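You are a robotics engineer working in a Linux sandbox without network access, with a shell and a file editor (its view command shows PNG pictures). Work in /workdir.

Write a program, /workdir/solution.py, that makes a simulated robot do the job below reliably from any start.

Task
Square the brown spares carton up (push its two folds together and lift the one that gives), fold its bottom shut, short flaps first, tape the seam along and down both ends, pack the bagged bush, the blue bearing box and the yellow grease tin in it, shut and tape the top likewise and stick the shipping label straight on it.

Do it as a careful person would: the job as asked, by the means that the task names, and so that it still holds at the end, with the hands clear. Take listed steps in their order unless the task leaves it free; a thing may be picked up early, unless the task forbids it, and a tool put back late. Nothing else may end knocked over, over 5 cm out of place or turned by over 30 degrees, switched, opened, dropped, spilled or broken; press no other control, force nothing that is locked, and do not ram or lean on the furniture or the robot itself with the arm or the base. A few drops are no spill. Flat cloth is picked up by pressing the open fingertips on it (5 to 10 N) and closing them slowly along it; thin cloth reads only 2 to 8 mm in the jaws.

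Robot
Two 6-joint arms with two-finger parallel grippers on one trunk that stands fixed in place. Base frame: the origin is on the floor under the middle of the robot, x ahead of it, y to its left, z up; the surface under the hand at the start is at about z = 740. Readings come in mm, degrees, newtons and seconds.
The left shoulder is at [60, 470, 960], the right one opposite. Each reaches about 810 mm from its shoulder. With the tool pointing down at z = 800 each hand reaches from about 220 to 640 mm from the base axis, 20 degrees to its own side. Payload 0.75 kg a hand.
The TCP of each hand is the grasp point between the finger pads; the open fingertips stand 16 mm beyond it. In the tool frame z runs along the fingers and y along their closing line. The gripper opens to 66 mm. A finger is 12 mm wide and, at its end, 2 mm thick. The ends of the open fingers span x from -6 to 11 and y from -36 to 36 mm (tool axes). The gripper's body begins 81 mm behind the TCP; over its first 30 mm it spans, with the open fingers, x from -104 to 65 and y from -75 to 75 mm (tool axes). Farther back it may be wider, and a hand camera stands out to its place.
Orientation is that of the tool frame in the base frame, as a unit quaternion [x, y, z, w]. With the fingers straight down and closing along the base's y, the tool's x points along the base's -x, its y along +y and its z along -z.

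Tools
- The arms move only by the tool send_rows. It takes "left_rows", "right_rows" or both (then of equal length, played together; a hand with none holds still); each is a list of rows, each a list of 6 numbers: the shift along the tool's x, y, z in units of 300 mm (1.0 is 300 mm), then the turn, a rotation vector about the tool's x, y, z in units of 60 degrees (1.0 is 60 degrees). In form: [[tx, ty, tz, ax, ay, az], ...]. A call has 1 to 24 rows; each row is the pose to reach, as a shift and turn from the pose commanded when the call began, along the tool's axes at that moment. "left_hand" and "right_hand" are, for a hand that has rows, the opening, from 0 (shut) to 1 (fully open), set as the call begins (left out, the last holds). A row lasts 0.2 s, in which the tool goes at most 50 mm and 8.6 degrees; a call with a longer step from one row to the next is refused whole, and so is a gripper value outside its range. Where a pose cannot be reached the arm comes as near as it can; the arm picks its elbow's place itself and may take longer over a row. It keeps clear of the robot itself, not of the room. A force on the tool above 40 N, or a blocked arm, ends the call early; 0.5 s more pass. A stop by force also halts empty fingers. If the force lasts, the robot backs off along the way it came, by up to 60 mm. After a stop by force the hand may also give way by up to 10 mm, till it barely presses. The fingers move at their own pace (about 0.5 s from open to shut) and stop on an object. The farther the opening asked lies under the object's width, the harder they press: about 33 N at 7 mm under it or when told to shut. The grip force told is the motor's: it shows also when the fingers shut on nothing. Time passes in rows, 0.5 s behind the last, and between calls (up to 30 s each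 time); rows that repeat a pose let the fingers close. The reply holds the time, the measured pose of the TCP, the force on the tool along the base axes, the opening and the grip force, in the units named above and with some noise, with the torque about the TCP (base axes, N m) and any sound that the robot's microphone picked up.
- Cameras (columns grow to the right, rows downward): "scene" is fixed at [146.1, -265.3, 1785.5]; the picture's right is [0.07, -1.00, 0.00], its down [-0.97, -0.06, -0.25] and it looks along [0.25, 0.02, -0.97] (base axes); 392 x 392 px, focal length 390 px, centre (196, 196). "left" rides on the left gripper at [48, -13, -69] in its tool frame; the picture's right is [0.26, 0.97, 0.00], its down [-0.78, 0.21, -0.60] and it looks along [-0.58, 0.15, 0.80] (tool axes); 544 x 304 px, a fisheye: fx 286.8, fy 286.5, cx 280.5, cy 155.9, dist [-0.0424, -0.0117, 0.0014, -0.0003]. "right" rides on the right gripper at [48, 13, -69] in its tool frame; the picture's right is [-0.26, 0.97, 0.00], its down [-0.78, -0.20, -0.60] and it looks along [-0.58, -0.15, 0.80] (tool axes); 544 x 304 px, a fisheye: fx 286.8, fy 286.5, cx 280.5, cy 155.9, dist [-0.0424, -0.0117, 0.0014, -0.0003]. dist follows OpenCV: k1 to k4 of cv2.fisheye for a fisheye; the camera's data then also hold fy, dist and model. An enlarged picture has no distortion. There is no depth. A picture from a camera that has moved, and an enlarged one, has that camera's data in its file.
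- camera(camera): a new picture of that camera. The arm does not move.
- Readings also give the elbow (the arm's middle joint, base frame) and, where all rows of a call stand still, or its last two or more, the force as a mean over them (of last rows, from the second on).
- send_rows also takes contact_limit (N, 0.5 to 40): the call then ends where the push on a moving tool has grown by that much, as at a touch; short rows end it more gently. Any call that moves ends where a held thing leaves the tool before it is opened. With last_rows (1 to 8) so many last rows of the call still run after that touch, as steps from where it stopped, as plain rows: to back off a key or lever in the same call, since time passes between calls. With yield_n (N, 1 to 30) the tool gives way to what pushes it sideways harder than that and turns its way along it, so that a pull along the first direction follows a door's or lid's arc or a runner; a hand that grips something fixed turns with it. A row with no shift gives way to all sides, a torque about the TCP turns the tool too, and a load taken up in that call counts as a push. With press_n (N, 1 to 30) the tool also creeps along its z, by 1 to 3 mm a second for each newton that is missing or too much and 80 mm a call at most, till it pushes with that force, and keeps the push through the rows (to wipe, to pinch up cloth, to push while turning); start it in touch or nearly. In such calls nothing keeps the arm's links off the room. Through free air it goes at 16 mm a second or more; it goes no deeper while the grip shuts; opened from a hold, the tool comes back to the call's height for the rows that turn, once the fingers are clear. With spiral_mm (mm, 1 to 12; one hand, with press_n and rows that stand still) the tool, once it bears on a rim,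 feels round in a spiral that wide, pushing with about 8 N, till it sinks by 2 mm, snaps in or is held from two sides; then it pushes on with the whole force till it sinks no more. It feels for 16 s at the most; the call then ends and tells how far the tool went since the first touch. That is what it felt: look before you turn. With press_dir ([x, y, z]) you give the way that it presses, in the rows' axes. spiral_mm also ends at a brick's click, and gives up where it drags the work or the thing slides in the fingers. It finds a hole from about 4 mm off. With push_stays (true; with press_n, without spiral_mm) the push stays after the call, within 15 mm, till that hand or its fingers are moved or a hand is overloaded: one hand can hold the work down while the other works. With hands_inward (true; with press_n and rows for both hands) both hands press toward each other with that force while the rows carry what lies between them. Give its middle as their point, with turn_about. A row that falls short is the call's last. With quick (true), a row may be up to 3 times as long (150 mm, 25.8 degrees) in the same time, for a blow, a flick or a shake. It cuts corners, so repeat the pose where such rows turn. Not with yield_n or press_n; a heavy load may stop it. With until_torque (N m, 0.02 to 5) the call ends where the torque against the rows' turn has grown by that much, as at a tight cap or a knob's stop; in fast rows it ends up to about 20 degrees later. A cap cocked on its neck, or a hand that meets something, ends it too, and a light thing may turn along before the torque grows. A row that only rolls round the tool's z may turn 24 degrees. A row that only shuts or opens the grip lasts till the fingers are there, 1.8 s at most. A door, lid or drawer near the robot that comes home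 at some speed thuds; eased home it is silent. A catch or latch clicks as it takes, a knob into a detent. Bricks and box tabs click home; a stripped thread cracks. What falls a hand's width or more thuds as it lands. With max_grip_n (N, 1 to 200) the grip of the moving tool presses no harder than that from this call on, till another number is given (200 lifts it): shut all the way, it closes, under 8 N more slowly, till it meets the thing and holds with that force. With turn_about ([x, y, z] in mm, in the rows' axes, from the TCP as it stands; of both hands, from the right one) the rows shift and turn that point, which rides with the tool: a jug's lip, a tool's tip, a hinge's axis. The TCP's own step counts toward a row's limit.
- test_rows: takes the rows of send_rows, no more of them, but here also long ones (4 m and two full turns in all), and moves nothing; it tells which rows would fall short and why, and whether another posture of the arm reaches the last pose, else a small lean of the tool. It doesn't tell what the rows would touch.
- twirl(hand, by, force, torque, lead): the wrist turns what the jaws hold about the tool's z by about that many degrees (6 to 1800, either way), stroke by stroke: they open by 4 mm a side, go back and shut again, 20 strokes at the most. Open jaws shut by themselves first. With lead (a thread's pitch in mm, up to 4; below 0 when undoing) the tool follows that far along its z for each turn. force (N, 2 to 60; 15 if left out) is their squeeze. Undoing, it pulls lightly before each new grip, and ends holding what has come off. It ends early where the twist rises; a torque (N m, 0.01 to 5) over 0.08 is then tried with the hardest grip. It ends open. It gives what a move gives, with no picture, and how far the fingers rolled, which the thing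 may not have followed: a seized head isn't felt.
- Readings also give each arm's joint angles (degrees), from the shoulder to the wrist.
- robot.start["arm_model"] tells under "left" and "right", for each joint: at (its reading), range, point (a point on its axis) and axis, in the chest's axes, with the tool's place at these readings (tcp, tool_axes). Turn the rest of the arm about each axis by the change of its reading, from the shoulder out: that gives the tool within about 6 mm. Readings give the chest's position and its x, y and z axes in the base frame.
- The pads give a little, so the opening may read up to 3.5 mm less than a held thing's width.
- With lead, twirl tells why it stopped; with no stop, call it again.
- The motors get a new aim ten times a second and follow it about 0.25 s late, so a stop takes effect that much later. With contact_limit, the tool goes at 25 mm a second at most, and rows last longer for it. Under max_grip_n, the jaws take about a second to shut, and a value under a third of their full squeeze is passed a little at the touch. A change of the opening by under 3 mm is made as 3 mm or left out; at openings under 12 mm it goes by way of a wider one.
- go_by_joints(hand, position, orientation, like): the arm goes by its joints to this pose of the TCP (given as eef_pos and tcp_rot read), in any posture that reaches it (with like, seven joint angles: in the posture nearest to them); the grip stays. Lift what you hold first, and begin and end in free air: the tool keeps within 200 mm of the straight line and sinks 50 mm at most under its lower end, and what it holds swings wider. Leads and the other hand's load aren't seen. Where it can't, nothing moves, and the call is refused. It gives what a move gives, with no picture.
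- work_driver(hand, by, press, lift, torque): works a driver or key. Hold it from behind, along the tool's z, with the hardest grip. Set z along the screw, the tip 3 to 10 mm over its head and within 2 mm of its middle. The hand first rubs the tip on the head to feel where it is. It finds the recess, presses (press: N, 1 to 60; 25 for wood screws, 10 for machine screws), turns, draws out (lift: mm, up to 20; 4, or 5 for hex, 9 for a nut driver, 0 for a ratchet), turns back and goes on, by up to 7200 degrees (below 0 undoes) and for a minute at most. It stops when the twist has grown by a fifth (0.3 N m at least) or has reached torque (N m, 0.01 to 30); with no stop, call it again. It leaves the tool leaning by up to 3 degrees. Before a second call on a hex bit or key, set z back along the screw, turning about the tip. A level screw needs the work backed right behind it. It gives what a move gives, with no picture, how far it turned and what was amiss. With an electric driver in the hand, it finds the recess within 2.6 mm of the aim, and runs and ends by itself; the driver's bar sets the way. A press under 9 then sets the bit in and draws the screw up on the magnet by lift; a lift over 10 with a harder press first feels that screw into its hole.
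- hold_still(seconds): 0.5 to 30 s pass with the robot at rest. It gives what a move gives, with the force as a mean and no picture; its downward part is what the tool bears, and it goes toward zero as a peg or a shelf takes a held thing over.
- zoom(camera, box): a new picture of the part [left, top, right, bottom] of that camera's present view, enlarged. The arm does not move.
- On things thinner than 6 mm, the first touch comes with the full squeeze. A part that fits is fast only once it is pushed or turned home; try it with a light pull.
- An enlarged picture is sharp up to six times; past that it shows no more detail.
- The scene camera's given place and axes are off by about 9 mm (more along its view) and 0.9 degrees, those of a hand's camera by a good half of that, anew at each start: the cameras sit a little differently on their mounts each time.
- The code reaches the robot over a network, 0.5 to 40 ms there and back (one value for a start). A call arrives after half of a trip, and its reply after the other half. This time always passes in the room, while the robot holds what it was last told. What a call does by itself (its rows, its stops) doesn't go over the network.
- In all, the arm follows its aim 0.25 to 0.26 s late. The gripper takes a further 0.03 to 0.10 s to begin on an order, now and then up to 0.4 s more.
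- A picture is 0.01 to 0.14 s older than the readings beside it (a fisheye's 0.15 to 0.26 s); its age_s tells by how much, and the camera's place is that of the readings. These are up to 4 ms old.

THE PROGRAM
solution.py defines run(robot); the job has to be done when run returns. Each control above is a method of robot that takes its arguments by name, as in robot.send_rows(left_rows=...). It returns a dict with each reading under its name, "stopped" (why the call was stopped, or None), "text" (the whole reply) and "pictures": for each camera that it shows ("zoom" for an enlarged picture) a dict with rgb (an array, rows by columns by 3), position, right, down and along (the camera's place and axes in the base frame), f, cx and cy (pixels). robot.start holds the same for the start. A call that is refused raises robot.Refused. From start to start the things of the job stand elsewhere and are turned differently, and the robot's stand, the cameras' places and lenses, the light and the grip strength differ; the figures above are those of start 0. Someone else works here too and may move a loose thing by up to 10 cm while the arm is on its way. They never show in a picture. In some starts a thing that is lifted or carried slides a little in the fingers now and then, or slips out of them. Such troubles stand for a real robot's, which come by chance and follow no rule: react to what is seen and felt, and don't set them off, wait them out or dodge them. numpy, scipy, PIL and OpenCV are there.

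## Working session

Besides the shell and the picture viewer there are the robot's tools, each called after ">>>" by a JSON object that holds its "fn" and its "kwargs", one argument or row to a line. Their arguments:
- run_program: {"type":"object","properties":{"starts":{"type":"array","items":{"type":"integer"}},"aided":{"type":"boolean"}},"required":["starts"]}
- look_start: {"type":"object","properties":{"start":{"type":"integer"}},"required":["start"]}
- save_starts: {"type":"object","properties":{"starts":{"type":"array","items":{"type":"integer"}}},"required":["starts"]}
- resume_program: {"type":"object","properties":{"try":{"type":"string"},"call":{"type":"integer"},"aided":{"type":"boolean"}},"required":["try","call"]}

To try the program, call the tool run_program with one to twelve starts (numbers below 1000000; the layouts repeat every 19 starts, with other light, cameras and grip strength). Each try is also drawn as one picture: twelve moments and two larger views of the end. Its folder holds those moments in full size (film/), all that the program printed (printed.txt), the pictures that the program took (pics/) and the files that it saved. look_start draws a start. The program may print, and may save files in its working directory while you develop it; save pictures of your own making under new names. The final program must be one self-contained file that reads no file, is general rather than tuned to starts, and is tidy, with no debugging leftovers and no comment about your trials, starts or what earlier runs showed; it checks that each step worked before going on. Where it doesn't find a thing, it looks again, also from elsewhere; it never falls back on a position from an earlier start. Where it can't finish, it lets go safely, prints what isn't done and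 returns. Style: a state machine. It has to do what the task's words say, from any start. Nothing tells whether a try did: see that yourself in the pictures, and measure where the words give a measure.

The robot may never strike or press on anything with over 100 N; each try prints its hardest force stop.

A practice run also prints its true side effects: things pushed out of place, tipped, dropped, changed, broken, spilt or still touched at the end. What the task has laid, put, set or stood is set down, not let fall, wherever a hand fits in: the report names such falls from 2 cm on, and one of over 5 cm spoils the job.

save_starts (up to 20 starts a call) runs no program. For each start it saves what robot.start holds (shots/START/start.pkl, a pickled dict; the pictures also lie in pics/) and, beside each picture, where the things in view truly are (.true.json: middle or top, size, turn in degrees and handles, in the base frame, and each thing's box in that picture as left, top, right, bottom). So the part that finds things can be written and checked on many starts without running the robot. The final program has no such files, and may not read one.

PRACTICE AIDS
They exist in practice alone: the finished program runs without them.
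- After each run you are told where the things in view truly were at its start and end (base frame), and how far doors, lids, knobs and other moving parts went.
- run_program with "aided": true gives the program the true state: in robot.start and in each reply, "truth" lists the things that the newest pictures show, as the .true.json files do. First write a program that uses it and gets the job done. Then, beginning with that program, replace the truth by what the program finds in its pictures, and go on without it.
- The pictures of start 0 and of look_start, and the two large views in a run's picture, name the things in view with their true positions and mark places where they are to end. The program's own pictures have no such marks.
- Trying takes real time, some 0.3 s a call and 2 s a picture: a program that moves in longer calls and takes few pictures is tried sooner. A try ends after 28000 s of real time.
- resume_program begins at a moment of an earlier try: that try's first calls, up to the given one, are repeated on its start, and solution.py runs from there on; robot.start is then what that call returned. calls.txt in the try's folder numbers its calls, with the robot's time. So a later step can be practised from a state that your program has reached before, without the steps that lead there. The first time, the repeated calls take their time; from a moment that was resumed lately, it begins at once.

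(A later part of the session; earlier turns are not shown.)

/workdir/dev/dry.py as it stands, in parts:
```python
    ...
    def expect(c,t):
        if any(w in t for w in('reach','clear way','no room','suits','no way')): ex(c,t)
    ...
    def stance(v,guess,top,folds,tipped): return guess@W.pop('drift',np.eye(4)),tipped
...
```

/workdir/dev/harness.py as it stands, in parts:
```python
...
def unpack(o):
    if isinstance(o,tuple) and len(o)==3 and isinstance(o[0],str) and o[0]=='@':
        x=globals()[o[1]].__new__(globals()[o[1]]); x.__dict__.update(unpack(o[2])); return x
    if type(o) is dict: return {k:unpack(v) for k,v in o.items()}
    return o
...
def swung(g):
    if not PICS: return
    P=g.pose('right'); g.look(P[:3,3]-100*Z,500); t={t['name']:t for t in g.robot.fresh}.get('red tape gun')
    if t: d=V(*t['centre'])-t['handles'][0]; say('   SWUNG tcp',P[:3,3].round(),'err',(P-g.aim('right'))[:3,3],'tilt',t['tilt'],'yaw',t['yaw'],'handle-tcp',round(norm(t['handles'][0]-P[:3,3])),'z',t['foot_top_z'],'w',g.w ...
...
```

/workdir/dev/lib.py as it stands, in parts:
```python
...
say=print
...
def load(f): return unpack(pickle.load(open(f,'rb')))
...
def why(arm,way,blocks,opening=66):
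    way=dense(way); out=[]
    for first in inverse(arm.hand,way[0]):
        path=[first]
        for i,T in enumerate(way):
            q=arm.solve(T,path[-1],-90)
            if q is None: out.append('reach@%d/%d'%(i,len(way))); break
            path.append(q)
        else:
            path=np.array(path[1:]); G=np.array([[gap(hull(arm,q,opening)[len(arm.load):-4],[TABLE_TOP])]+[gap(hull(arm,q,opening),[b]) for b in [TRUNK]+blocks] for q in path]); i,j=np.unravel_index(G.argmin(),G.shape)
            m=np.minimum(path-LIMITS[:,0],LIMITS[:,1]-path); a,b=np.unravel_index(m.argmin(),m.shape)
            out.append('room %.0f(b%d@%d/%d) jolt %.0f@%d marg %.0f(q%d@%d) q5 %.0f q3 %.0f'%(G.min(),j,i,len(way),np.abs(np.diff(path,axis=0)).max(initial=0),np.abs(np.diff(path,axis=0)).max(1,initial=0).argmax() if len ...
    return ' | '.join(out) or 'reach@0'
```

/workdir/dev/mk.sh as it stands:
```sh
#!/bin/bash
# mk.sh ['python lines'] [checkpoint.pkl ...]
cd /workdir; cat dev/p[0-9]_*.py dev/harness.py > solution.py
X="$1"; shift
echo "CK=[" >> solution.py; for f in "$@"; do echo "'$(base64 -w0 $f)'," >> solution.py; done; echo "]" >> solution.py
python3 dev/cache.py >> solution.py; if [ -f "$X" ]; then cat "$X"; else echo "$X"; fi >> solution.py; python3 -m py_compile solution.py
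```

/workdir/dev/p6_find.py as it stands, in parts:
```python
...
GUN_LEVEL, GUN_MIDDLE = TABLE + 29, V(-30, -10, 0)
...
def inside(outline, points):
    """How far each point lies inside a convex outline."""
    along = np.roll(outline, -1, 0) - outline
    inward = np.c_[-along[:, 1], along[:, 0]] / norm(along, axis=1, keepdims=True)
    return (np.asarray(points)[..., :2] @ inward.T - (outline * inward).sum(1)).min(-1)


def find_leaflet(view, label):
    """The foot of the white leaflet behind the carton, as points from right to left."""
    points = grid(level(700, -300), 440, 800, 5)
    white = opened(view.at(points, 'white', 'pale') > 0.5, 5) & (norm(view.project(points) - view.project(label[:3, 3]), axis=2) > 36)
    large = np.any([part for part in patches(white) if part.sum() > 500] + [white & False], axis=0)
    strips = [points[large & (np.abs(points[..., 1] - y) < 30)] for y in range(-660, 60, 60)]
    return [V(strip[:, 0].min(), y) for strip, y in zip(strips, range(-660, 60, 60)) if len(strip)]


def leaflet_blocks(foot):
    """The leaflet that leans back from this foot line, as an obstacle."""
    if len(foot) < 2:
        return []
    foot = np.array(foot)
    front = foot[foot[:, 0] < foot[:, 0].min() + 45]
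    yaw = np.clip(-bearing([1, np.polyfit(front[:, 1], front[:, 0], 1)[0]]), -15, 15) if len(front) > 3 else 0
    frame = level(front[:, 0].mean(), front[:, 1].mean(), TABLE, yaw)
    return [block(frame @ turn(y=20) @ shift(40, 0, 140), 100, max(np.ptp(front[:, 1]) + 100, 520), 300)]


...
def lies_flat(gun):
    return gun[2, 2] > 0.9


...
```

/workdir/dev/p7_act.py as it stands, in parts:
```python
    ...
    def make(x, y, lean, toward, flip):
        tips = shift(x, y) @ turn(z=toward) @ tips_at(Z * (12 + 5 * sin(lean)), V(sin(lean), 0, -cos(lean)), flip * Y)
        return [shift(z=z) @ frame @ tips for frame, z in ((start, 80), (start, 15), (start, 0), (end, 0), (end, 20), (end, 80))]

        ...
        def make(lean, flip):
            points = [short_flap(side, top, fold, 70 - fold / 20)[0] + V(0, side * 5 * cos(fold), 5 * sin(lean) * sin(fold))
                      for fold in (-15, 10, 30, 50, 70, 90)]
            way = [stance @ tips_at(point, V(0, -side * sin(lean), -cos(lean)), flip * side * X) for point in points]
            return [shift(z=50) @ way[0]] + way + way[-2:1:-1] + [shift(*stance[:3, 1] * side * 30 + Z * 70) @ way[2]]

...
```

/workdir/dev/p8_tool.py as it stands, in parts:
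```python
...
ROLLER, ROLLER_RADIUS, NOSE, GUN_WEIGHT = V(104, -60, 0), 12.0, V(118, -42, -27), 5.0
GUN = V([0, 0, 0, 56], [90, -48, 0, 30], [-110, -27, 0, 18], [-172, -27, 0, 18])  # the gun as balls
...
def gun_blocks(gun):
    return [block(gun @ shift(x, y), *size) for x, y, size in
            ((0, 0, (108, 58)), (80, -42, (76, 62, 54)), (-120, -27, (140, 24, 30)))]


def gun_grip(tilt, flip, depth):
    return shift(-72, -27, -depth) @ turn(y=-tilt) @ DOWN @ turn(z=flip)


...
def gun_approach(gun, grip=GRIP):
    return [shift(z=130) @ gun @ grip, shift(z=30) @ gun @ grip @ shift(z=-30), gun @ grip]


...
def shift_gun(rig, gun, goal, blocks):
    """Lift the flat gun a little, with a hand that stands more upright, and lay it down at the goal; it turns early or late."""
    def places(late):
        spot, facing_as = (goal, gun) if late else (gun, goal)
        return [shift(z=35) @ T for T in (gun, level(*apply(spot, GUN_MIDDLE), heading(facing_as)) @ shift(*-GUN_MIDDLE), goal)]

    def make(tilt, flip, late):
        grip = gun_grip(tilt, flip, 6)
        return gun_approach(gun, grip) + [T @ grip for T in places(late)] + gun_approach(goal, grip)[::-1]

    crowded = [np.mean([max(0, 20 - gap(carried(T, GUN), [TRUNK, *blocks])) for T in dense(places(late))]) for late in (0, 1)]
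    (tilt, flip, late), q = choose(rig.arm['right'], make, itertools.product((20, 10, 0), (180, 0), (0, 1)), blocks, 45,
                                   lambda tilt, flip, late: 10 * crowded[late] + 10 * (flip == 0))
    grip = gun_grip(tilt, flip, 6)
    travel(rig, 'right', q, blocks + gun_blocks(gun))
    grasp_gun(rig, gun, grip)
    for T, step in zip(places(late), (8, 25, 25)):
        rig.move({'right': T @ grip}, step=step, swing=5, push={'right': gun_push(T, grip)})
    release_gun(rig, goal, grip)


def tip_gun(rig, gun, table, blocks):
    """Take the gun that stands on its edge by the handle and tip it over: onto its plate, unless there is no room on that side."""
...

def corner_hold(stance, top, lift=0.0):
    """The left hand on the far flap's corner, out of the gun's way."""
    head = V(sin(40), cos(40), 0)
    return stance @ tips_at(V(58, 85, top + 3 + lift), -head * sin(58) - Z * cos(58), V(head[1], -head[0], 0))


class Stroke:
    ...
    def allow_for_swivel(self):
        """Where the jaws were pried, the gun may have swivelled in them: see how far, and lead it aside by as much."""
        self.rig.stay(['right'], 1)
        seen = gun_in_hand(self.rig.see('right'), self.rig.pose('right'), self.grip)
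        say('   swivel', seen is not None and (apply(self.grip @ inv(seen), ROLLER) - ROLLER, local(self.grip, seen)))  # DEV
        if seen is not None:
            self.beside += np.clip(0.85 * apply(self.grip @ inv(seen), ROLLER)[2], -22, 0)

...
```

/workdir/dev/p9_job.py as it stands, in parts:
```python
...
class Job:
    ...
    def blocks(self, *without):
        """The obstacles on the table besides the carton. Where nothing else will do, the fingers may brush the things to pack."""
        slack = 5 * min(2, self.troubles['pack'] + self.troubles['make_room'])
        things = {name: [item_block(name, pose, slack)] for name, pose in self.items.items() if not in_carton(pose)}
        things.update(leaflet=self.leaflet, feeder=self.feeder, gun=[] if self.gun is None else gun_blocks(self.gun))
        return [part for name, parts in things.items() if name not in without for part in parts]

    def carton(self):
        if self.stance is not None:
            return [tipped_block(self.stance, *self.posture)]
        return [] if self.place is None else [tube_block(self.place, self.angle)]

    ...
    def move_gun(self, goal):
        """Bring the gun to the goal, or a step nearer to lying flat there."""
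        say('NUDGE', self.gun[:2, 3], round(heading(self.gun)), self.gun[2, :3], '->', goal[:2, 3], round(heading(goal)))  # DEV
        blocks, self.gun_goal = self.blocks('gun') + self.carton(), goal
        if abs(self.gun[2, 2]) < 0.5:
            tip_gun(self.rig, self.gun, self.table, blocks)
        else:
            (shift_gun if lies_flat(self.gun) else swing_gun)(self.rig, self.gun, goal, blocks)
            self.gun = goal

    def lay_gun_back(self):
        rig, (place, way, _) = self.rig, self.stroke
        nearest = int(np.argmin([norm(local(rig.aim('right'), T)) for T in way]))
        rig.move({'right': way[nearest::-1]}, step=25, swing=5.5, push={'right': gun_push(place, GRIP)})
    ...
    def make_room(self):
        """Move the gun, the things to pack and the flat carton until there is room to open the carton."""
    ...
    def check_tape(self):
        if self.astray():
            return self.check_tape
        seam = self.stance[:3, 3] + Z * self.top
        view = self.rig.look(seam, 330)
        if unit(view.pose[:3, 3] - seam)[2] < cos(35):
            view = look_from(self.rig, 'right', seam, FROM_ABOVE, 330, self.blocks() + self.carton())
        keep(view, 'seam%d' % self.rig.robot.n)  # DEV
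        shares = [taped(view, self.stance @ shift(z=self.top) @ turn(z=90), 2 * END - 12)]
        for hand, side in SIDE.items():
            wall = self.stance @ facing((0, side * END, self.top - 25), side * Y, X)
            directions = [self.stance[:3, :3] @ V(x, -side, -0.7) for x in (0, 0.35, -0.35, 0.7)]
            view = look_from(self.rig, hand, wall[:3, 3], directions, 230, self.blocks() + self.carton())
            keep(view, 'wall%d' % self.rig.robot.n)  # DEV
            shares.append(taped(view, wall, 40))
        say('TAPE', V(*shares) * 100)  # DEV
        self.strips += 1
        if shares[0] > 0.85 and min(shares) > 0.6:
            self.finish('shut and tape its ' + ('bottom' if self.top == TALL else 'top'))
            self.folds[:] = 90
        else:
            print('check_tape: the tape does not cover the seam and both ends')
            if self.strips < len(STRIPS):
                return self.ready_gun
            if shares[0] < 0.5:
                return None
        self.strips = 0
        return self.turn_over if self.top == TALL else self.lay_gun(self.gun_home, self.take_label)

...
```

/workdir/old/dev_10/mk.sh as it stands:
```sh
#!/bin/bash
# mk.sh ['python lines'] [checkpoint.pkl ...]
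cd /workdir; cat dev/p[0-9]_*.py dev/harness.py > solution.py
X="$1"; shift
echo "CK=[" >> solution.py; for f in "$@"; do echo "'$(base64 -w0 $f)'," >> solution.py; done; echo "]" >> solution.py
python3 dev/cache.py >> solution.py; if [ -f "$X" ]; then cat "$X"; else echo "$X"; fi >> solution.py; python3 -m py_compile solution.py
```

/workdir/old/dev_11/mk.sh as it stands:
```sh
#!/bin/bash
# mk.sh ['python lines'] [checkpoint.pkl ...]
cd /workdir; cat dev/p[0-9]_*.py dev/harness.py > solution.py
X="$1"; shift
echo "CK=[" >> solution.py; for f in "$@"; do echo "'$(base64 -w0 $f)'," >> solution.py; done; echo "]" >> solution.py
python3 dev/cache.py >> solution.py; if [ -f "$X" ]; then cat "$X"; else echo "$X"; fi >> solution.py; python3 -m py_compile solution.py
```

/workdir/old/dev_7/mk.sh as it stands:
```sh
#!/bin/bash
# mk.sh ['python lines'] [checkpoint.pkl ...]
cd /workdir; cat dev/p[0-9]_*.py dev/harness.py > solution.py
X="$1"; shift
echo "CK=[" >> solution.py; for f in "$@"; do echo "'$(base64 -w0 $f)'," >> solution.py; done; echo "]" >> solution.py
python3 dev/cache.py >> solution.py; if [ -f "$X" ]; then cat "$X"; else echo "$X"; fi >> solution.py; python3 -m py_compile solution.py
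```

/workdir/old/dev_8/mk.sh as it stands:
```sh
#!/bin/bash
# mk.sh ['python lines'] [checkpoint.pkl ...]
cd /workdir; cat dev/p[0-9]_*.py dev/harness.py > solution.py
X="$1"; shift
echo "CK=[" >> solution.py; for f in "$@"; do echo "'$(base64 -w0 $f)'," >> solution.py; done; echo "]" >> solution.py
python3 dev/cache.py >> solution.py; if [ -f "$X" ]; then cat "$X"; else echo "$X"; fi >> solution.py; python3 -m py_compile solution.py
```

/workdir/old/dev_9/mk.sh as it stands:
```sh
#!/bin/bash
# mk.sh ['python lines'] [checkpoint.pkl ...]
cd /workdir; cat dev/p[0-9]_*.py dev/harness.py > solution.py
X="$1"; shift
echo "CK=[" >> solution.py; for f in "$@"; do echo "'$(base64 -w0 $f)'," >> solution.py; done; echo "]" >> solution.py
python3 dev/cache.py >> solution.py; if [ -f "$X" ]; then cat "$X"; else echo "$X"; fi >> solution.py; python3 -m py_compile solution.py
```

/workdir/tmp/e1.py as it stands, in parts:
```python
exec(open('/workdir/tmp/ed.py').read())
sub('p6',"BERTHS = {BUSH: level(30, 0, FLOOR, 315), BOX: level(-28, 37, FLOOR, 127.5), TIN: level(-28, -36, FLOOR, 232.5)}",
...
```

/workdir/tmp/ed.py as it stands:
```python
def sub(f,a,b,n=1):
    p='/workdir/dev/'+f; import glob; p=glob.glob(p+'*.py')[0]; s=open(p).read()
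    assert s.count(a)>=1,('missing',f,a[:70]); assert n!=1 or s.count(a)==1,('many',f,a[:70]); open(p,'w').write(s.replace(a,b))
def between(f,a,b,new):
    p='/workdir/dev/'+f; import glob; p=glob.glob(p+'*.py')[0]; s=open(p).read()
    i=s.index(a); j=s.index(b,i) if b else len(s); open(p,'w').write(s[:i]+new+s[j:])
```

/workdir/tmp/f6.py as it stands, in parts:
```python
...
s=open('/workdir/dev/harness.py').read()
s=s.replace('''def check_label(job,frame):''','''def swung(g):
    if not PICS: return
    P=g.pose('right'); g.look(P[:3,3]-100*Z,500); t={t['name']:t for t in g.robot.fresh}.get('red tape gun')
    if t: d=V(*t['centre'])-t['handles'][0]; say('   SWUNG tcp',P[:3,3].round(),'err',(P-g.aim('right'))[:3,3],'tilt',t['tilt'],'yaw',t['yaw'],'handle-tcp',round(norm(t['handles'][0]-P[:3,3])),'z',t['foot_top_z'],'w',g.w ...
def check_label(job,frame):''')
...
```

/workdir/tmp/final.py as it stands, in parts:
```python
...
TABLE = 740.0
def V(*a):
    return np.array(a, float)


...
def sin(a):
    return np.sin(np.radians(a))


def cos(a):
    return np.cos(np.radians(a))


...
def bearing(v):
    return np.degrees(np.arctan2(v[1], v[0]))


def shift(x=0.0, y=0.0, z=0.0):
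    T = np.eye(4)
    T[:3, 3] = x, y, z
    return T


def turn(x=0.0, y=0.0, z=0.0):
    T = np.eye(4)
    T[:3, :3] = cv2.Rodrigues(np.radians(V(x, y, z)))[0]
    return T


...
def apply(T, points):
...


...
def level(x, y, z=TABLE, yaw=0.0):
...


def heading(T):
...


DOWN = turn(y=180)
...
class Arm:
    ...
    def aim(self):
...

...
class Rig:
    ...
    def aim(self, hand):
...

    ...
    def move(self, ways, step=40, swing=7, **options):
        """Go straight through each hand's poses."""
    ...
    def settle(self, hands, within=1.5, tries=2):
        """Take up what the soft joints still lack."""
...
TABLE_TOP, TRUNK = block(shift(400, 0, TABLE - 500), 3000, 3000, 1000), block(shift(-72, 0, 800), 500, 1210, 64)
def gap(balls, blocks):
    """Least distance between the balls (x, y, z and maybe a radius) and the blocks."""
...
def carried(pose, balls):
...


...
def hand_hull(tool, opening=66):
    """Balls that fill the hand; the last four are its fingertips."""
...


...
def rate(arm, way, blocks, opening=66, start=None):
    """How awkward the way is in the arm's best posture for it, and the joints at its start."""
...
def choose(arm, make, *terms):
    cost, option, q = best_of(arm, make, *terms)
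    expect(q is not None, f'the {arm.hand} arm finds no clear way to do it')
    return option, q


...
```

```bash
cd /workdir; cat > tmp/e2.py <<'EOF'
exec(open('/workdir/tmp/ed.py').read())
sub('p6',"""    strips = [points[large & (np.abs(points[..., 1] - y) < 30)] for y in range(-660, 60, 60)]
    return [V(strip[:, 0].min(), y) for strip, y in zip(strips, range(-660, 60, 60)) if len(strip)]""",
"""    strips = {y: points[large & (np.abs(points[..., 1] - y) <= 10)] for y in range(-690, 100, 20)}
    return [V(strip[:, 0].min(), y) for y, strip in strips.items() if len(strip)]""")
sub('p6',"""    front = foot[foot[:, 0] < foot[:, 0].min() + 45]
    yaw = np.clip(-bearing([1, np.polyfit(front[:, 1], front[:, 0], 1)[0]]), -15, 15) if len(front) > 3 else 0
""","""    front = foot[foot[:, 0] < foot[:, 0].min() + 45]
    yaw = np.clip(-bearing([1, np.polyfit(front[1:-1, 1], front[1:-1, 0], 1)[0]]), -15, 15) if len(front) > 9 else 0
""")
sub('p6',"max(np.ptp(front[:, 1]) + 100, 520), 300)]","30 + max(np.ptp(front[:, 1]), 860 - np.ptp(front[:, 1])), 300)]")
sub('p8',"""def gun_grip(tilt, flip, depth):
    return shift(-72, -27, -depth) @ turn(y=-tilt) @ DOWN @ turn(z=flip)""","""def gun_grip(tilt, flip, depth, roll=0):
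    return shift(-72, -27, -depth) @ turn(x=roll) @ turn(y=-tilt) @ DOWN @ turn(z=flip)""")
sub('p8',"""    def make(tilt, flip, late):
        grip = gun_grip(tilt, flip, 6)
""","""    def make(tilt, flip, late, roll):
        grip = gun_grip(tilt, flip, 6, roll)
""")
sub('p8',"""    (tilt, flip, late), q = choose(rig.arm['right'], make, itertools.product((20, 10, 0), (180, 0), (0, 1)), blocks, 45,
                                   lambda tilt, flip, late: 10 * crowded[late] + 10 * (flip == 0))
    grip = gun_grip(tilt, flip, 6)
""","""    options = [*itertools.product((20, 10, 0), (180, 0), (0, 1), [0]), *itertools.product([10], (180, 0), (0, 1), (-24, -12, 12, 24))]
    (tilt, flip, late, roll), q = choose(rig.arm['right'], make, options, blocks, 45,
                                         lambda tilt, flip, late, roll: 10 * crowded[late] + 10 * (flip == 0) + 10 * abs(roll))
    grip = gun_grip(tilt, flip, 6, roll)
""")
sub('p8',"""        if seen is not None:
            self.beside += np.clip(0.85 * apply(self.grip @ inv(seen), ROLLER)[2], -22, 0)""",
"""        self.beside += -8 if seen is None else np.clip(0.6 * apply(self.grip @ inv(seen), ROLLER)[2], -16, 0)""")
sub('p8',"see how far, and lead it aside by as much.","see how far, and lead it aside to make up for it.")
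sub('p9',"if shares[0] > 0.85 and min(shares) > 0.6:","if shares[0] > 0.9 and min(shares) > 0.7:")
EOF
python3 tmp/e2.py; sed -n 48,56p dev/dry.py | cut -c1-420; grep -n "def stance" -A4 dev/dry.py; cat > tmp/t20.py <<'EOF'
exec(open('/workdir/dev/lib.py').read())
import glob
for run in sorted(glob.glob('/workdir/runs/10[0-3]_start*'))[:30]+sorted(glob.glob('/workdir/runs/09[5-9]_start*')):
    cks=sorted(glob.glob(run+'/ck_*make_room.pkl'))
    if not cks: continue
    job=unpack(pickle.load(open(cks[0],'rb'))[1])
    vs=[v for v in sorted(glob.glob(run+'/v0[3-9]*s.pkl'))]
    if not vs: continue
    view=load(vs[0])
    out=[]
    for bl in (job.leaflet,leaflet_blocks(find_leaflet(view,job.label))):
        fr,half=bl[0]; F=inv(fr)@inv(turn(y=20) @ shift(40, 0, 140)); out+=[F[:2,3].round(),round(heading(F)),half[1]]
    print(run[-11:],*out)
job=unpack(pickle.load(open('/workdir/runs/103_start50/ck_454_place_gun.pkl','rb'))[1])
job.leaflet=leaflet_blocks(find_leaflet(load(sorted(glob.glob('/workdir/runs/103_start50/v0[3-9]*s.pkl'))[0]),job.label))
gun,goal=job.gun,job.gun_goal; arm=job.rig.arm['right']; blocks=job.blocks('gun')+job.carton()
for tilt,roll in ((20,0),(10,0),(10,12),(10,-12),(10,24),(10,-24),(20,12),(20,-12)):
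  for flip in (180,0):
    grip=gun_grip(tilt,flip,6,roll)
    print(tilt,roll,flip,'pick',rate(arm,gun_approach(gun,grip),blocks,45),'put',rate(arm,gun_approach(goal,grip),blocks,45),[round(gap(hand_hull(gun@grip,45),[b])) for b in job.leaflet])
EOF
python3 tmp/t20.py
```

```text
    W['edge']=W['place'][0]-190
    ns.update(expect=expect,drag_flat=drag,release_gun=release_gun,pop_open=pop,crease_short_flap=crease,PICS=False,CACHE=False,CK=[],calibrate=lambda *a:None,find_table=table,flat_carton=lambda v:W['place'],
        find_leaflet=lambda v,l:[apply(LF,V(-96,y,0))[:2] for y in range(-180,181,60)],find_gun=lambda v,t:W['gun'],find_item=lambda v,n,*a,**k:W[n],gun_in_hand=lambda v,t,g:g,
        find_label=lambda v,f,*a:Lb if abs(f[2,3]-815)<1 else f,find_tube=lambda v,p,a:V(*p,85),find_stance=stance,find_packed=lambda v,n,s:W[n] if in_carton(W[n]) else None,spot_red=lambda v,t:apply(W['gun'],GUN_MIDDLE),taped=lambda *a:1,save=lambda *a:None)
    J.carry=carry; ns['Stroke'].felt=lambda s,side:5.2
    exec(open('/workdir/dev/drypatch.py').read(),ns,dict(W=W))
    m=Mock(); ns['run'](m); ns['LOG'].close(); L=open('log.txt').read().splitlines()
    keys=('CHOSE drag','ASTRAY','LABEL plan','WHY','TROUBLE','END','PLAN','ASIDE','BIG','STANCE plan','Trace','  File','NUDGE')
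    return '\n'.join(['---- %d'%S]+[l[:200] for l in L if (verbose and not l.startswith('#')) or l.startswith(keys) or 'Error' in l])
45:    def stance(v,guess,top,folds,tipped): return guess@W.pop('drift',np.eye(4)),tipped
46-    def table(views):
47-        return V([W['edge'],-900],[W['edge']+650,-900],[W['edge']+650,max(280,*[W[n][1,3]+50 for n in ITEMS])],[W['edge'],max(280,*[W[n][1,3]+50 for n in ITEMS])])
48-    W['edge']=W['place'][0]-190
49-    ns.update(expect=expect,drag_flat=drag,release_gun=release_gun,pop_open=pop,crease_short_flap=crease,PICS=False,CACHE=False,CK=[],calibrate=lambda *a:None,find_table=table,flat_carton=lambda v:W['place'],
103_start34 [ 613. -170.] -1 260.0 [ 618. -144.] 0 245.0
103_start50 [ 526. -390.] 0 260.0 [ 525. -396.] -1 235.0
103_start55 [ 674. -317.] 0 260.0 [ 676. -306.] 0 235.0
103_start58 [ 631. -210.] 4 260.0 [ 632. -207.] 5 235.0
103_start59 [ 545. -317.] -1 260.0 [ 548. -319.] -1 235.0
103_start62 [ 721. -317.] 0 260.0 [ 723. -299.] 0 235.0
103_start67 [ 761. -377.] 0 260.0 [ 764. -360.] 0 245.0
103_start68 [ 698. -360.] 2 290.0 [ 694. -335.] -1 235.0
103_start70 [ 659. -257.] 0 260.0 [ 660. -235.] -1 235.0
098_start34 [ 613. -170.] -1 260.0 [ 616. -130.] -1 235.0
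098_start38 [ 644. -377.] -4 260.0 [ 647. -376.] -4 235.0
098_start41 [ 715. -197.] 0 260.0 [ 718. -199.] 1 235.0
098_start42 [ 684. -257.] 2 260.0 [ 688. -259.] 2 235.0
098_start44 [ 670. -285.] 2 290.0 [ 667. -270.] 0 235.0
098_start47 [ 599. -317.] -6 260.0 [ 600. -308.] -6 235.0
098_start50 [ 526. -390.] 0 260.0 [ 524. -396.] -1 235.0
098_start52 [ 692. -285.] 0 290.0 [ 692. -299.] -1 235.0
098_start55 [ 674. -317.] 0 260.0 [ 676. -311.] -1 235.0
20 0 180 pick (inf, None) put (np.float64(17.77842964836741), array([-49.6,   9.8, 113.3,  18.5,  48. , 107.4])) [-32]
20 0 0 pick (inf, None) put (np.float64(16.876892231458303), array([-49.6,   9.8, 113.3,  18.5,  48. , -72.6])) [-32]
10 0 180 pick (inf, None) put (np.float64(17.74034323753783), array([-45.1,  11.7, 108.5,   5.5,  53.4, 120.3])) [-31]
10 0 0 pick (inf, None) put (np.float64(15.035659232888595), array([-45.1,  11.7, 108.5,   5.5,  53.4, -59.7])) [-31]
10 12 180 pick (inf, None) put (np.float64(18.11031071232749), array([-48.2,  17.8, 100.3,  11.1,  66.8, 117.1])) [-51]
10 12 0 pick (inf, None) put (np.float64(15.764400386265294), array([-48.2,  17.8, 100.3,  11.1,  66.8, -62.9])) [-51]
10 -12 180 pick (inf, None) put (np.float64(35.25051347469256), array([-41.4,   6.7, 116.6,  -3.4,  39.9, 127.7])) [-19]
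10 -12 0 pick (inf, None) put (np.float64(31.551356577289607), array([-41.4,   6.7, 116.6,  -3.4,  39.9, -52.3])) [-19]
10 24 180 pick (inf, None) put (np.float64(18.585991276830843), array([-50.8,  24.6,  92. ,  15.5,  79.7, 116.1])) [-57]
10 24 0 pick (inf, None) put (np.float64(16.340495669573997), array([-50.8,  24.6,  92. ,  15.5,  79.7, -63.9])) [-57]
10 -24 180 pick (inf, None) put (np.float64(89.31215055329959), array([-37.1,   3.2, 124.2, 159. , -30.2, -35.6])) [-16]
10 -24 0 pick (inf, None) put (np.float64(85.47683120854181), array([-37.1,   3.2, 124.2, -21. ,  27.5, -35.6])) [-17]
20 12 180 pick (inf, None) put (np.float64(17.283886720078854), array([-52.3,  15.7, 105.4,  21.5,  61.7, 108. ])) [-41]
20 12 0 pick (inf, None) put (np.float64(16.12638694709361), array([-52.3,  15.7, 105.4,  21.5,  61.7, -72. ])) [-41]
20 -12 180 pick (inf, None) put (np.float64(53.80945873323723), array([-46.3,   4.8, 121.2,  14.2,  33.5, 108.9])) [-18]
20 -12 0 pick (inf, None) put (np.float64(53.29743064919808), array([-46.3,   4.8, 121.2,  14.2,  33.5, -71.1])) [-19]
```

```bash
cd /workdir; grep -n "class Trouble" -A8 dev/p*.py | cut -c1-170; grep -n "GUN_LEVEL\b.*=\|GUN_MIDDLE.*=" dev/p6_find.py | head -3; cat dev/harness.py | sed -n '1,200p' | grep -n "STOP_AT\|def run\|def expect\|Trouble" | head -20
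```

```text
dev/p2_arm.py:13:class Trouble(Exception):
dev/p2_arm.py-14-    """A step did not work out."""
dev/p2_arm.py-15-
dev/p2_arm.py-16-
dev/p2_arm.py-17-class Refusal(Trouble):
dev/p2_arm.py-18-    """The robot would not make a move."""
dev/p2_arm.py-19-
dev/p2_arm.py-20-
dev/p2_arm.py-21-def expect(condition, trouble):
14:GUN_LEVEL, GUN_MIDDLE = TABLE + 29, V(-30, -10, 0)
99:STOP_AT=None; CACHE=True; PICS=True
100:def run(robot):
106:        if STOP_AT and STOP_AT(job,state.__name__): break
108:        except Trouble as trouble:
116:    STOP_AT or job.clear_hands()
```

```bash
cd /workdir; cat > tmp/e3.py <<'EOF'
exec(open('/workdir/tmp/ed.py').read())
sub('p8',"""def gun_grip(tilt, flip, depth, roll=0):
    return shift(-72, -27, -depth) @ turn(x=roll) @ turn(y=-tilt) @ DOWN @ turn(z=flip)""","""def gun_grip(tilt, flip, depth):
    return shift(-72, -27, -depth) @ turn(y=-tilt) @ DOWN @ turn(z=flip)""")
sub('p8',"""    def make(tilt, flip, late, roll):
        grip = gun_grip(tilt, flip, 6, roll)
""","""    def make(tilt, flip, late):
        grip = gun_grip(tilt, flip, 6)
""")
sub('p8',"""    options = [*itertools.product((20, 10, 0), (180, 0), (0, 1), [0]), *itertools.product([10], (180, 0), (0, 1), (-24, -12, 12, 24))]
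    (tilt, flip, late, roll), q = choose(rig.arm['right'], make, options, blocks, 45,
                                         lambda tilt, flip, late, roll: 10 * crowded[late] + 10 * (flip == 0) + 10 * abs(roll))
    grip = gun_grip(tilt, flip, 6, roll)
""","""    (tilt, flip, late), q = choose(rig.arm['right'], make, itertools.product((20, 10, 0), (180, 0), (0, 1)), blocks, 45,
                                   lambda tilt, flip, late: 10 * crowded[late] + 10 * (flip == 0))
    grip = gun_grip(tilt, flip, 6)
""")
sub('p8',"def corner_hold(",'''def drag_gun(rig, gun, goal, table, blocks):
    """Drag the gun by its handle out of a corner, in which the hand has no room to lift it or to tip it."""
    def dislike(way, *_):
        spots = [shift(*by * V(cos(way), sin(way), 0)) @ gun for by in (30, 60, 90)]
        rooms = [min(gap(carried(T, GUN), [TRUNK, *blocks]), inside(table, carried(T, GUN)).min(), 70) for T in spots]
        return norm((spots[-1] - goal)[:2, 3]) / 3 - sum(rooms) + 20 * max(0, -min(rooms)) + 40 * abs(sin(way - heading(gun)))

    def make(way, along, roll, tilt, flip):
        x, y, z = apply(gun, V(along, -27, 0))
        hand = level(x, y, max(z - 4, TABLE + 23), heading(gun)) @ turn(x=roll) @ turn(y=-tilt) @ DOWN @ turn(z=flip)
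        return gun_approach(hand, np.eye(4)) + gun_approach(shift(90 * cos(way), 90 * sin(way)) @ hand, np.eye(4))[::-1]

    ways = sorted(heading(gun) + np.arange(0, 360, 45), key=dislike)[:2]
    options = itertools.product(ways, (-80, -125, -170), (0, 22, -22), (0, 30, -25), (180, 0))
    option, q = choose(rig.arm['right'], make, options, blocks, 42, lambda way, along, roll, *_: dislike(way) + abs(roll) - along / 4)
    way = make(*option)
    travel(rig, 'right', q, blocks + gun_blocks(gun))
    rig.move({'right': way[1]}, grip={'right': 42})
    rig.settle(['right'])
    rig.move({'right': way[2]}, step=10)
    rig.grip({'right': 0}, 5)
    rig.move({'right': shift(z=4) @ way[3]}, step=8)
    swung(rig)  # DEV
    rig.move({'right': [rig.aim('right')] * 3 + way[4:]}, step=20, grip={'right': 42})


def corner_hold(''')
sub('p2','''class Refusal(Trouble):''','''class NoWay(Trouble):
    """An arm finds no clear way to do something, and has not begun it."""


class Refusal(Trouble):''')
sub('p4',"""    expect(q is not None, f'the {arm.hand} arm finds no clear way to do it')
    say('CHOSE'""","""    if q is None:
        raise NoWay(f'the {arm.hand} arm finds no clear way to do it')
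    say('CHOSE'""")
sub('p9',"""        if abs(self.gun[2, 2]) < 0.5:
            tip_gun(self.rig, self.gun, self.table, blocks)
        else:
            (shift_gun if lies_flat(self.gun) else swing_gun)(self.rig, self.gun, goal, blocks)
            self.gun = goal
""","""        try:
            if abs(self.gun[2, 2]) < 0.5:
                tip_gun(self.rig, self.gun, self.table, blocks)
            else:
                (shift_gun if lies_flat(self.gun) else swing_gun)(self.rig, self.gun, goal, blocks)
                self.gun = goal
        except NoWay:
            drag_gun(self.rig, self.gun, goal, self.table, blocks)
""")
EOF
python3 tmp/e3.py; sed -i 's/return guess@W.pop(.drift.,np.eye(4)),tipped/return guess@W.pop("drift",np.eye(4)),folds,tipped/; s/for y in range(-180,181,60)\]/for y in range(-220,221,20)]/' dev/dry.py
cat > tmp/t21.py <<'EOF'
exec(open('/workdir/dev/lib.py').read())
import glob
job=unpack(pickle.load(open('/workdir/runs/103_start50/ck_454_place_gun.pkl','rb'))[1])
job.leaflet=leaflet_blocks(find_leaflet(load(sorted(glob.glob('/workdir/runs/103_start50/v0[3-9]*s.pkl'))[0]),job.label))
gun,goal=job.gun,job.gun_goal; arm=job.rig.arm['right']; blocks=job.blocks('gun')+job.carton()
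class Stop(Exception): pass
def travel(*a): raise Stop
t=time.time()
try: drag_gun(job.rig,gun,goal,job.table,blocks)
except Stop: print('ok',time.time()-t)
# random fallen poses
rng=np.random.default_rng(0); say=lambda *a:None
from collections import Counter
C=Counter()
for k in range(400):
    G=level(rng.uniform(220,560),rng.uniform(-700,-50),GUN_LEVEL,rng.uniform(0,360))
    g=gap(carried(G,GUN),[TRUNK,*blocks])
    if g<-3 or g>50 or inside(job.table,carried(G,GUN))[0]<0: continue
    r=[]
    for f in (lambda:shift_gun(job.rig,G,goal,blocks),lambda:drag_gun(job.rig,G,goal,job.table,blocks)):
        try: f()
        except Stop: r.append(1); break
        except NoWay: r.append(0)
    C[tuple(r)]+=1
    if r==[0,0]: print(G[:2,3],round(heading(G)))
    if sum(C.values())>=24: break
print(C, job.stance[:2,3])
EOF
timeout 500 python3 tmp/t21.py
```

```text
CHOSE right drag_gun.make [ 188.3 -170.     0.     0.     0. ] 33 [ -23.   34.   71.   -5.   74. -121.]
ok 1.0371637344360352
[513.6 -62.2] -15
[545.9 -98.3] -91
Counter({(1,): 20, (0, 0): 2, (0, 1): 2}) [ 322.6 -213.7]
```

```bash
cd /workdir; cat > tmp/x1.py <<'EOF'
CACHE=True
STOP_AT=lambda job,name: name=='square'
_sg=shift_gun; _n=[0]
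def shift_gun(*a):
    _n[0]+=1
    if _n[0]==1: raise NoWay('forced')
    return _sg(*a)
EOF
dev/mk.sh tmp/x1.py
```

```text
(no output)
```

>>> {"fn": "run_program", "kwargs": {
  "starts": [50,59],
  "aided": true
}}

```text
start 50: the program ran to its end; ended at 106 s after 71 calls; force stops 0; side effects: none; picture: runs/104_start50/film.png
truly, at the start (base frame, mm): brown spares carton middle [278.0, -240.0, 742.0], turned -89.0 degrees; bagged bush middle [275.0, 37.0, 760.0], turned -65.0 degrees; brown spares carton inside top [233.0, -241.0, 828.0], turned -89.0 degrees; blue bearing box middle [240.0, 118.0, 751.0], turned -20.0 degrees; yellow grease tin middle [332.0, 224.0, 755.0], turned 155.0 degrees; shipping label middle [378.0, 24.0, 815.0], turned -74.0 degrees; brown spares carton left top flap middle [367.0, -202.0, 749.0], turned to 0.0 degrees (shut 90.0, open 0.0); brown spares carton left wall middle [277.0, -205.0, 749.0], turned to 2.0 degrees (shut 90.0, open 0.0); brown spares carton front top flap middle [372.0, -237.0, 742.0], turned to 0.0 degrees (shut 90.0, open 0.0); label feeder middle [403.0, 31.0, 777.0], turned -74.0 degrees; brown spares carton left bottom flap middle [187.0, -207.0, 749.0], turned to 0.0 degrees (shut 90.0, open 0.0); brown spares carton back top flap middle [376.0, -407.0, 752.0], turned to 0.0 degrees (shut 90.0, open 0.0); brown spares carton back wall middle [282.0, -410.0, 752.0], turned to 178.0 degrees (shut 90.0, open 0.0); brown spares carton front bottom flap middle [184.0, -242.0, 742.0], turned to 0.0 degrees (shut 90.0, open 0.0); brown spares carton back bottom flap middle [188.0, -412.0, 752.0], turned to 0.0 degrees (shut 90.0, open 0.0); carton leaflet middle [620.0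, -392.0, 873.0], turned -91.0 degrees
truly, at the end (base frame, mm): brown spares carton middle [321.0, -251.0, 742.0], turned -89.0 degrees; bagged bush middle [275.0, 37.0, 760.0], turned -65.0 degrees; brown spares carton inside top [276.0, -251.0, 828.0], turned -89.0 degrees; blue bearing box middle [240.0, 118.0, 751.0], turned -20.0 degrees; yellow grease tin middle [332.0, 224.0, 755.0], turned 155.0 degrees; shipping label middle [378.0, 24.0, 815.0], turned -74.0 degrees; green tote tag middle [220.0, 605.0, 783.0], turned -90.0 degrees; cross divider middle [385.0, 568.0, 768.0], turned 0.0 degrees; cross divider middle [385.0, 616.0, 768.0], turned 0.0 degrees; divider stand middle [333.0, 640.0, 753.0], turned -90.0 degrees; cross divider middle [385.0, 664.0, 768.0], turned 0.0 degrees; red tape gun middle [391.0, -676.0, 769.0], turned 11.0 degrees; brown spares carton right bottom flap middle [235.0, -457.0, 745.0], turned to -0.0 degrees (shut 90.0, open 0.0); brown spares carton back bottom flap middle [230.0, -422.0, 752.0], turned to 0.0 degrees (shut 90.0, open 0.0); brown spares carton back wall middle [324.0, -420.0, 752.0], turned to 178.0 degrees (shut 90.0, open 0.0)
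truly, parts that move: brown spares carton left top flap turns from 90 (shut) to 0 (open) degrees: 0 at the start, 0 to 0 on the way, 0 at the end; brown spares carton left wall turns from 90 (shut) to 0 (open) degrees: 2 at the start, 2 to 2 on the way, 2 at the end; brown spares carton front top flap turns from 90 (shut) to 0 (open) degrees: 0 at the start, 0 to 0.1 on the way, 0.1 at the end; brown spares carton left bottom flap turns from 90 (shut) to 0 (open) degrees: 0 at the start, 0 to 0 on the way, 0 at the end; brown spares carton back top flap turns from 90 (shut) to 0 (open) degrees: 0 at the start, 0 to 0 on the way, 0 at the end; brown spares carton back wall turns from 90 (shut) to 0 (open) degrees: 178 at the start, 178 to 178 on the way, 178 at the end; brown spares carton front bottom flap turns from 90 (shut) to 0 (open) degrees: 0 at the start, 0 to 0.1 on the way, 0.1 at the end; brown spares carton back bottom flap turns from 90 (shut) to 0 (open) degrees: 0 at the start, 0 to 0 on the way, 0 at the end
Not done: square the carton; shut and tape its bottom; pack the bagged bush; pack the blue bearing box; pack the yellow grease tin; shut and tape its top; stick the label on

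start 59: the program ran to its end; ended at 141 s after 91 calls; force stops 0; side effects: none; picture: runs/104_start59/film.png
truly, at the start (base frame, mm): brown spares carton middle [354.0, -200.0, 742.0], turned -99.0 degrees; bagged bush middle [319.0, 103.0, 760.0], turned -63.0 degrees; brown spares carton inside top [310.0, -193.0, 828.0], turned -99.0 degrees; blue bearing box middle [318.0, 8.0, 751.0], turned -166.0 degrees; yellow grease tin middle [414.0, 170.0, 755.0], turned -103.0 degrees; shipping label middle [454.0, 10.0, 815.0], turned -93.0 degrees; brown spares carton left wall middle [359.0, -165.0, 749.0], turned to 2.0 degrees (shut 90.0, open 0.0); brown spares carton left bottom flap middle [270.0, -151.0, 749.0], turned to 0.0 degrees (shut 90.0, open 0.0); brown spares carton front bottom flap middle [261.0, -185.0, 742.0], turned to 0.0 degrees (shut 90.0, open 0.0); brown spares carton left top flap middle [448.0, -180.0, 749.0], turned to 0.0 degrees (shut 90.0, open 0.0); brown spares carton front top flap middle [446.0, -215.0, 742.0], turned to 0.0 degrees (shut 90.0, open 0.0); brown spares carton back wall middle [327.0, -368.0, 752.0], turned to 178.0 degrees (shut 90.0, open 0.0); brown spares carton back bottom flap middle [234.0, -353.0, 752.0], turned to 0.0 degrees (shut 90.0, open 0.0); brown spares carton back top flap middle [420.0, -383.0, 752.0], turned to 0.0 degrees (shut 90.0, open 0.0); label feeder middle [480.0, 8.0, 777.0], turned -93.0 degrees; carton leaflet middle [643.0, -319.0, 873.0], turned -91.0 degrees
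truly, at the end (base frame, mm): brown spares carton middle [346.0, -238.0, 742.0], turned -90.0 degrees; bagged bush middle [319.0, 103.0, 760.0], turned -63.0 degrees; brown spares carton inside top [301.0, -238.0, 828.0], turned -90.0 degrees; blue bearing box middle [260.0, 159.0, 751.0], turned -74.0 degrees; yellow grease tin middle [414.0, 170.0, 755.0], turned -103.0 degrees; shipping label middle [454.0, 10.0, 815.0], turned -93.0 degrees; red tape gun middle [390.0, -638.0, 769.0], turned 10.0 degrees; brown spares carton right bottom flap middle [254.0, -442.0, 745.0], turned to 0.0 degrees (shut 90.0, open 0.0); brown spares carton back bottom flap middle [251.0, -407.0, 752.0], turned to 0.0 degrees (shut 90.0, open 0.0)
truly, parts that move: brown spares carton left wall turns from 90 (shut) to 0 (open) degrees: 2 at the start, 2 to 2 on the way, 2 at the end; brown spares carton left bottom flap turns from 90 (shut) to 0 (open) degrees: 0 at the start, 0 to 0.3 on the way, 0.3 at the end; brown spares carton front bottom flap turns from 90 (shut) to 0 (open) degrees: 0 at the start, 0 to 0 on the way, 0 at the end; brown spares carton left top flap turns from 90 (shut) to 0 (open) degrees: 0 at the start, 0 to 0 on the way, 0 at the end; brown spares carton front top flap turns from 90 (shut) to 0 (open) degrees: 0 at the start, 0 to 0.1 on the way, 0.1 at the end; brown spares carton back wall turns from 90 (shut) to 0 (open) degrees: 178 at the start, 178 to 178 on the way, 178 at the end; brown spares carton back bottom flap turns from 90 (shut) to 0 (open) degrees: 0 at the start, 0 to 0 on the way, 0 at the end; brown spares carton back top flap turns from 90 (shut) to 0 (open) degrees: 0 at the start, 0 to 0 on the way, 0 at the end
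Not done: square the carton; shut and tape its bottom; pack the bagged bush; pack the blue bearing box; pack the yellow grease tin; shut and tape its top; stick the label on
```

```bash
cd /workdir; for s in 50 59; do grep "drag_gun\|NUDGE\|GUN \|TROUBLE\|swung\|SWUNG" runs/104_start$s/log.txt | cut -c1-150; echo; done; dev/mk.sh 'CACHE=False'; timeout 400 python3 dev/dry.py 12,10,0,3 | grep "END\|TROUBLE\|Error\|File"
```

```text
   GUN [ 362. -608.] 31 err [-7.5 -0.   0.2]
   GUN [ 362. -607.] 31 err [-7.1  0.1  0.1]
NUDGE [ 362.3 -607.4] 31 [0. 0. 1.] -> [ 420. -660.] 10
CHOSE right drag_gun.make [256.1 -80.    0.  -25.    0. ] -44 [-24.   9. 115. -27.  70. -45.]
   SWUNG tcp [ 288. -759.  770.] err [1.8 0.3 0.6] tilt 0 yaw 31.0 handle-tcp 34 z [740.0, 798.0] w 21.8 F [-1.6  3.1  5.6]
   GUN [ 351. -691.] 31 err [-8.1 -1.5 -0.1]
NUDGE [ 351.2 -691.4] 31 [0. 0. 1.] -> [ 420. -660.] 10
   GUN [ 420. -663.] 11 err [-7.  -3.3 -0.4]

   GUN [ 386. -623.] -8 err [-4.4  1.3 -0.9]
   GUN [ 386. -623.] -8 err [-4.2  1.  -0.8]
NUDGE [ 385.9 -623.2] -8 [0. 0. 1.] -> [ 420. -620.] 10
CHOSE right drag_gun.make [ -7.8 -80.    0.    0.    0. ] -106 [-35.  -2. 126.  -0.  56. -26.]
   SWUNG tcp [ 390. -651.  767.] err [-2.1  0.8 -2. ] tilt 1 yaw -8.0 handle-tcp 46 z [739.0, 804.0] w 21.8 F [-2.6  1.5 -2.3]
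   GUN [ 474. -636.] -8 err [-3.5 -0.1 -1.2]
NUDGE [ 474.4 -636.4] -8 [0. 0. 1.] -> [ 420. -620.] 10
   GUN [ 422. -621.] 9 err [-3.8  1.5 -0.9]

END t 911 calls 590 [] {}
END t 878 calls 540 [] {}
END t 807 calls 497 [] {}
END t 889 calls 568 [] {}
```

```bash
cd /workdir; mkdir -p old/dev_12; cp dev/*.py dev/*.sh old/dev_12/; dev/mk.sh 'CACHE=False'
```

```text
(no output)
```

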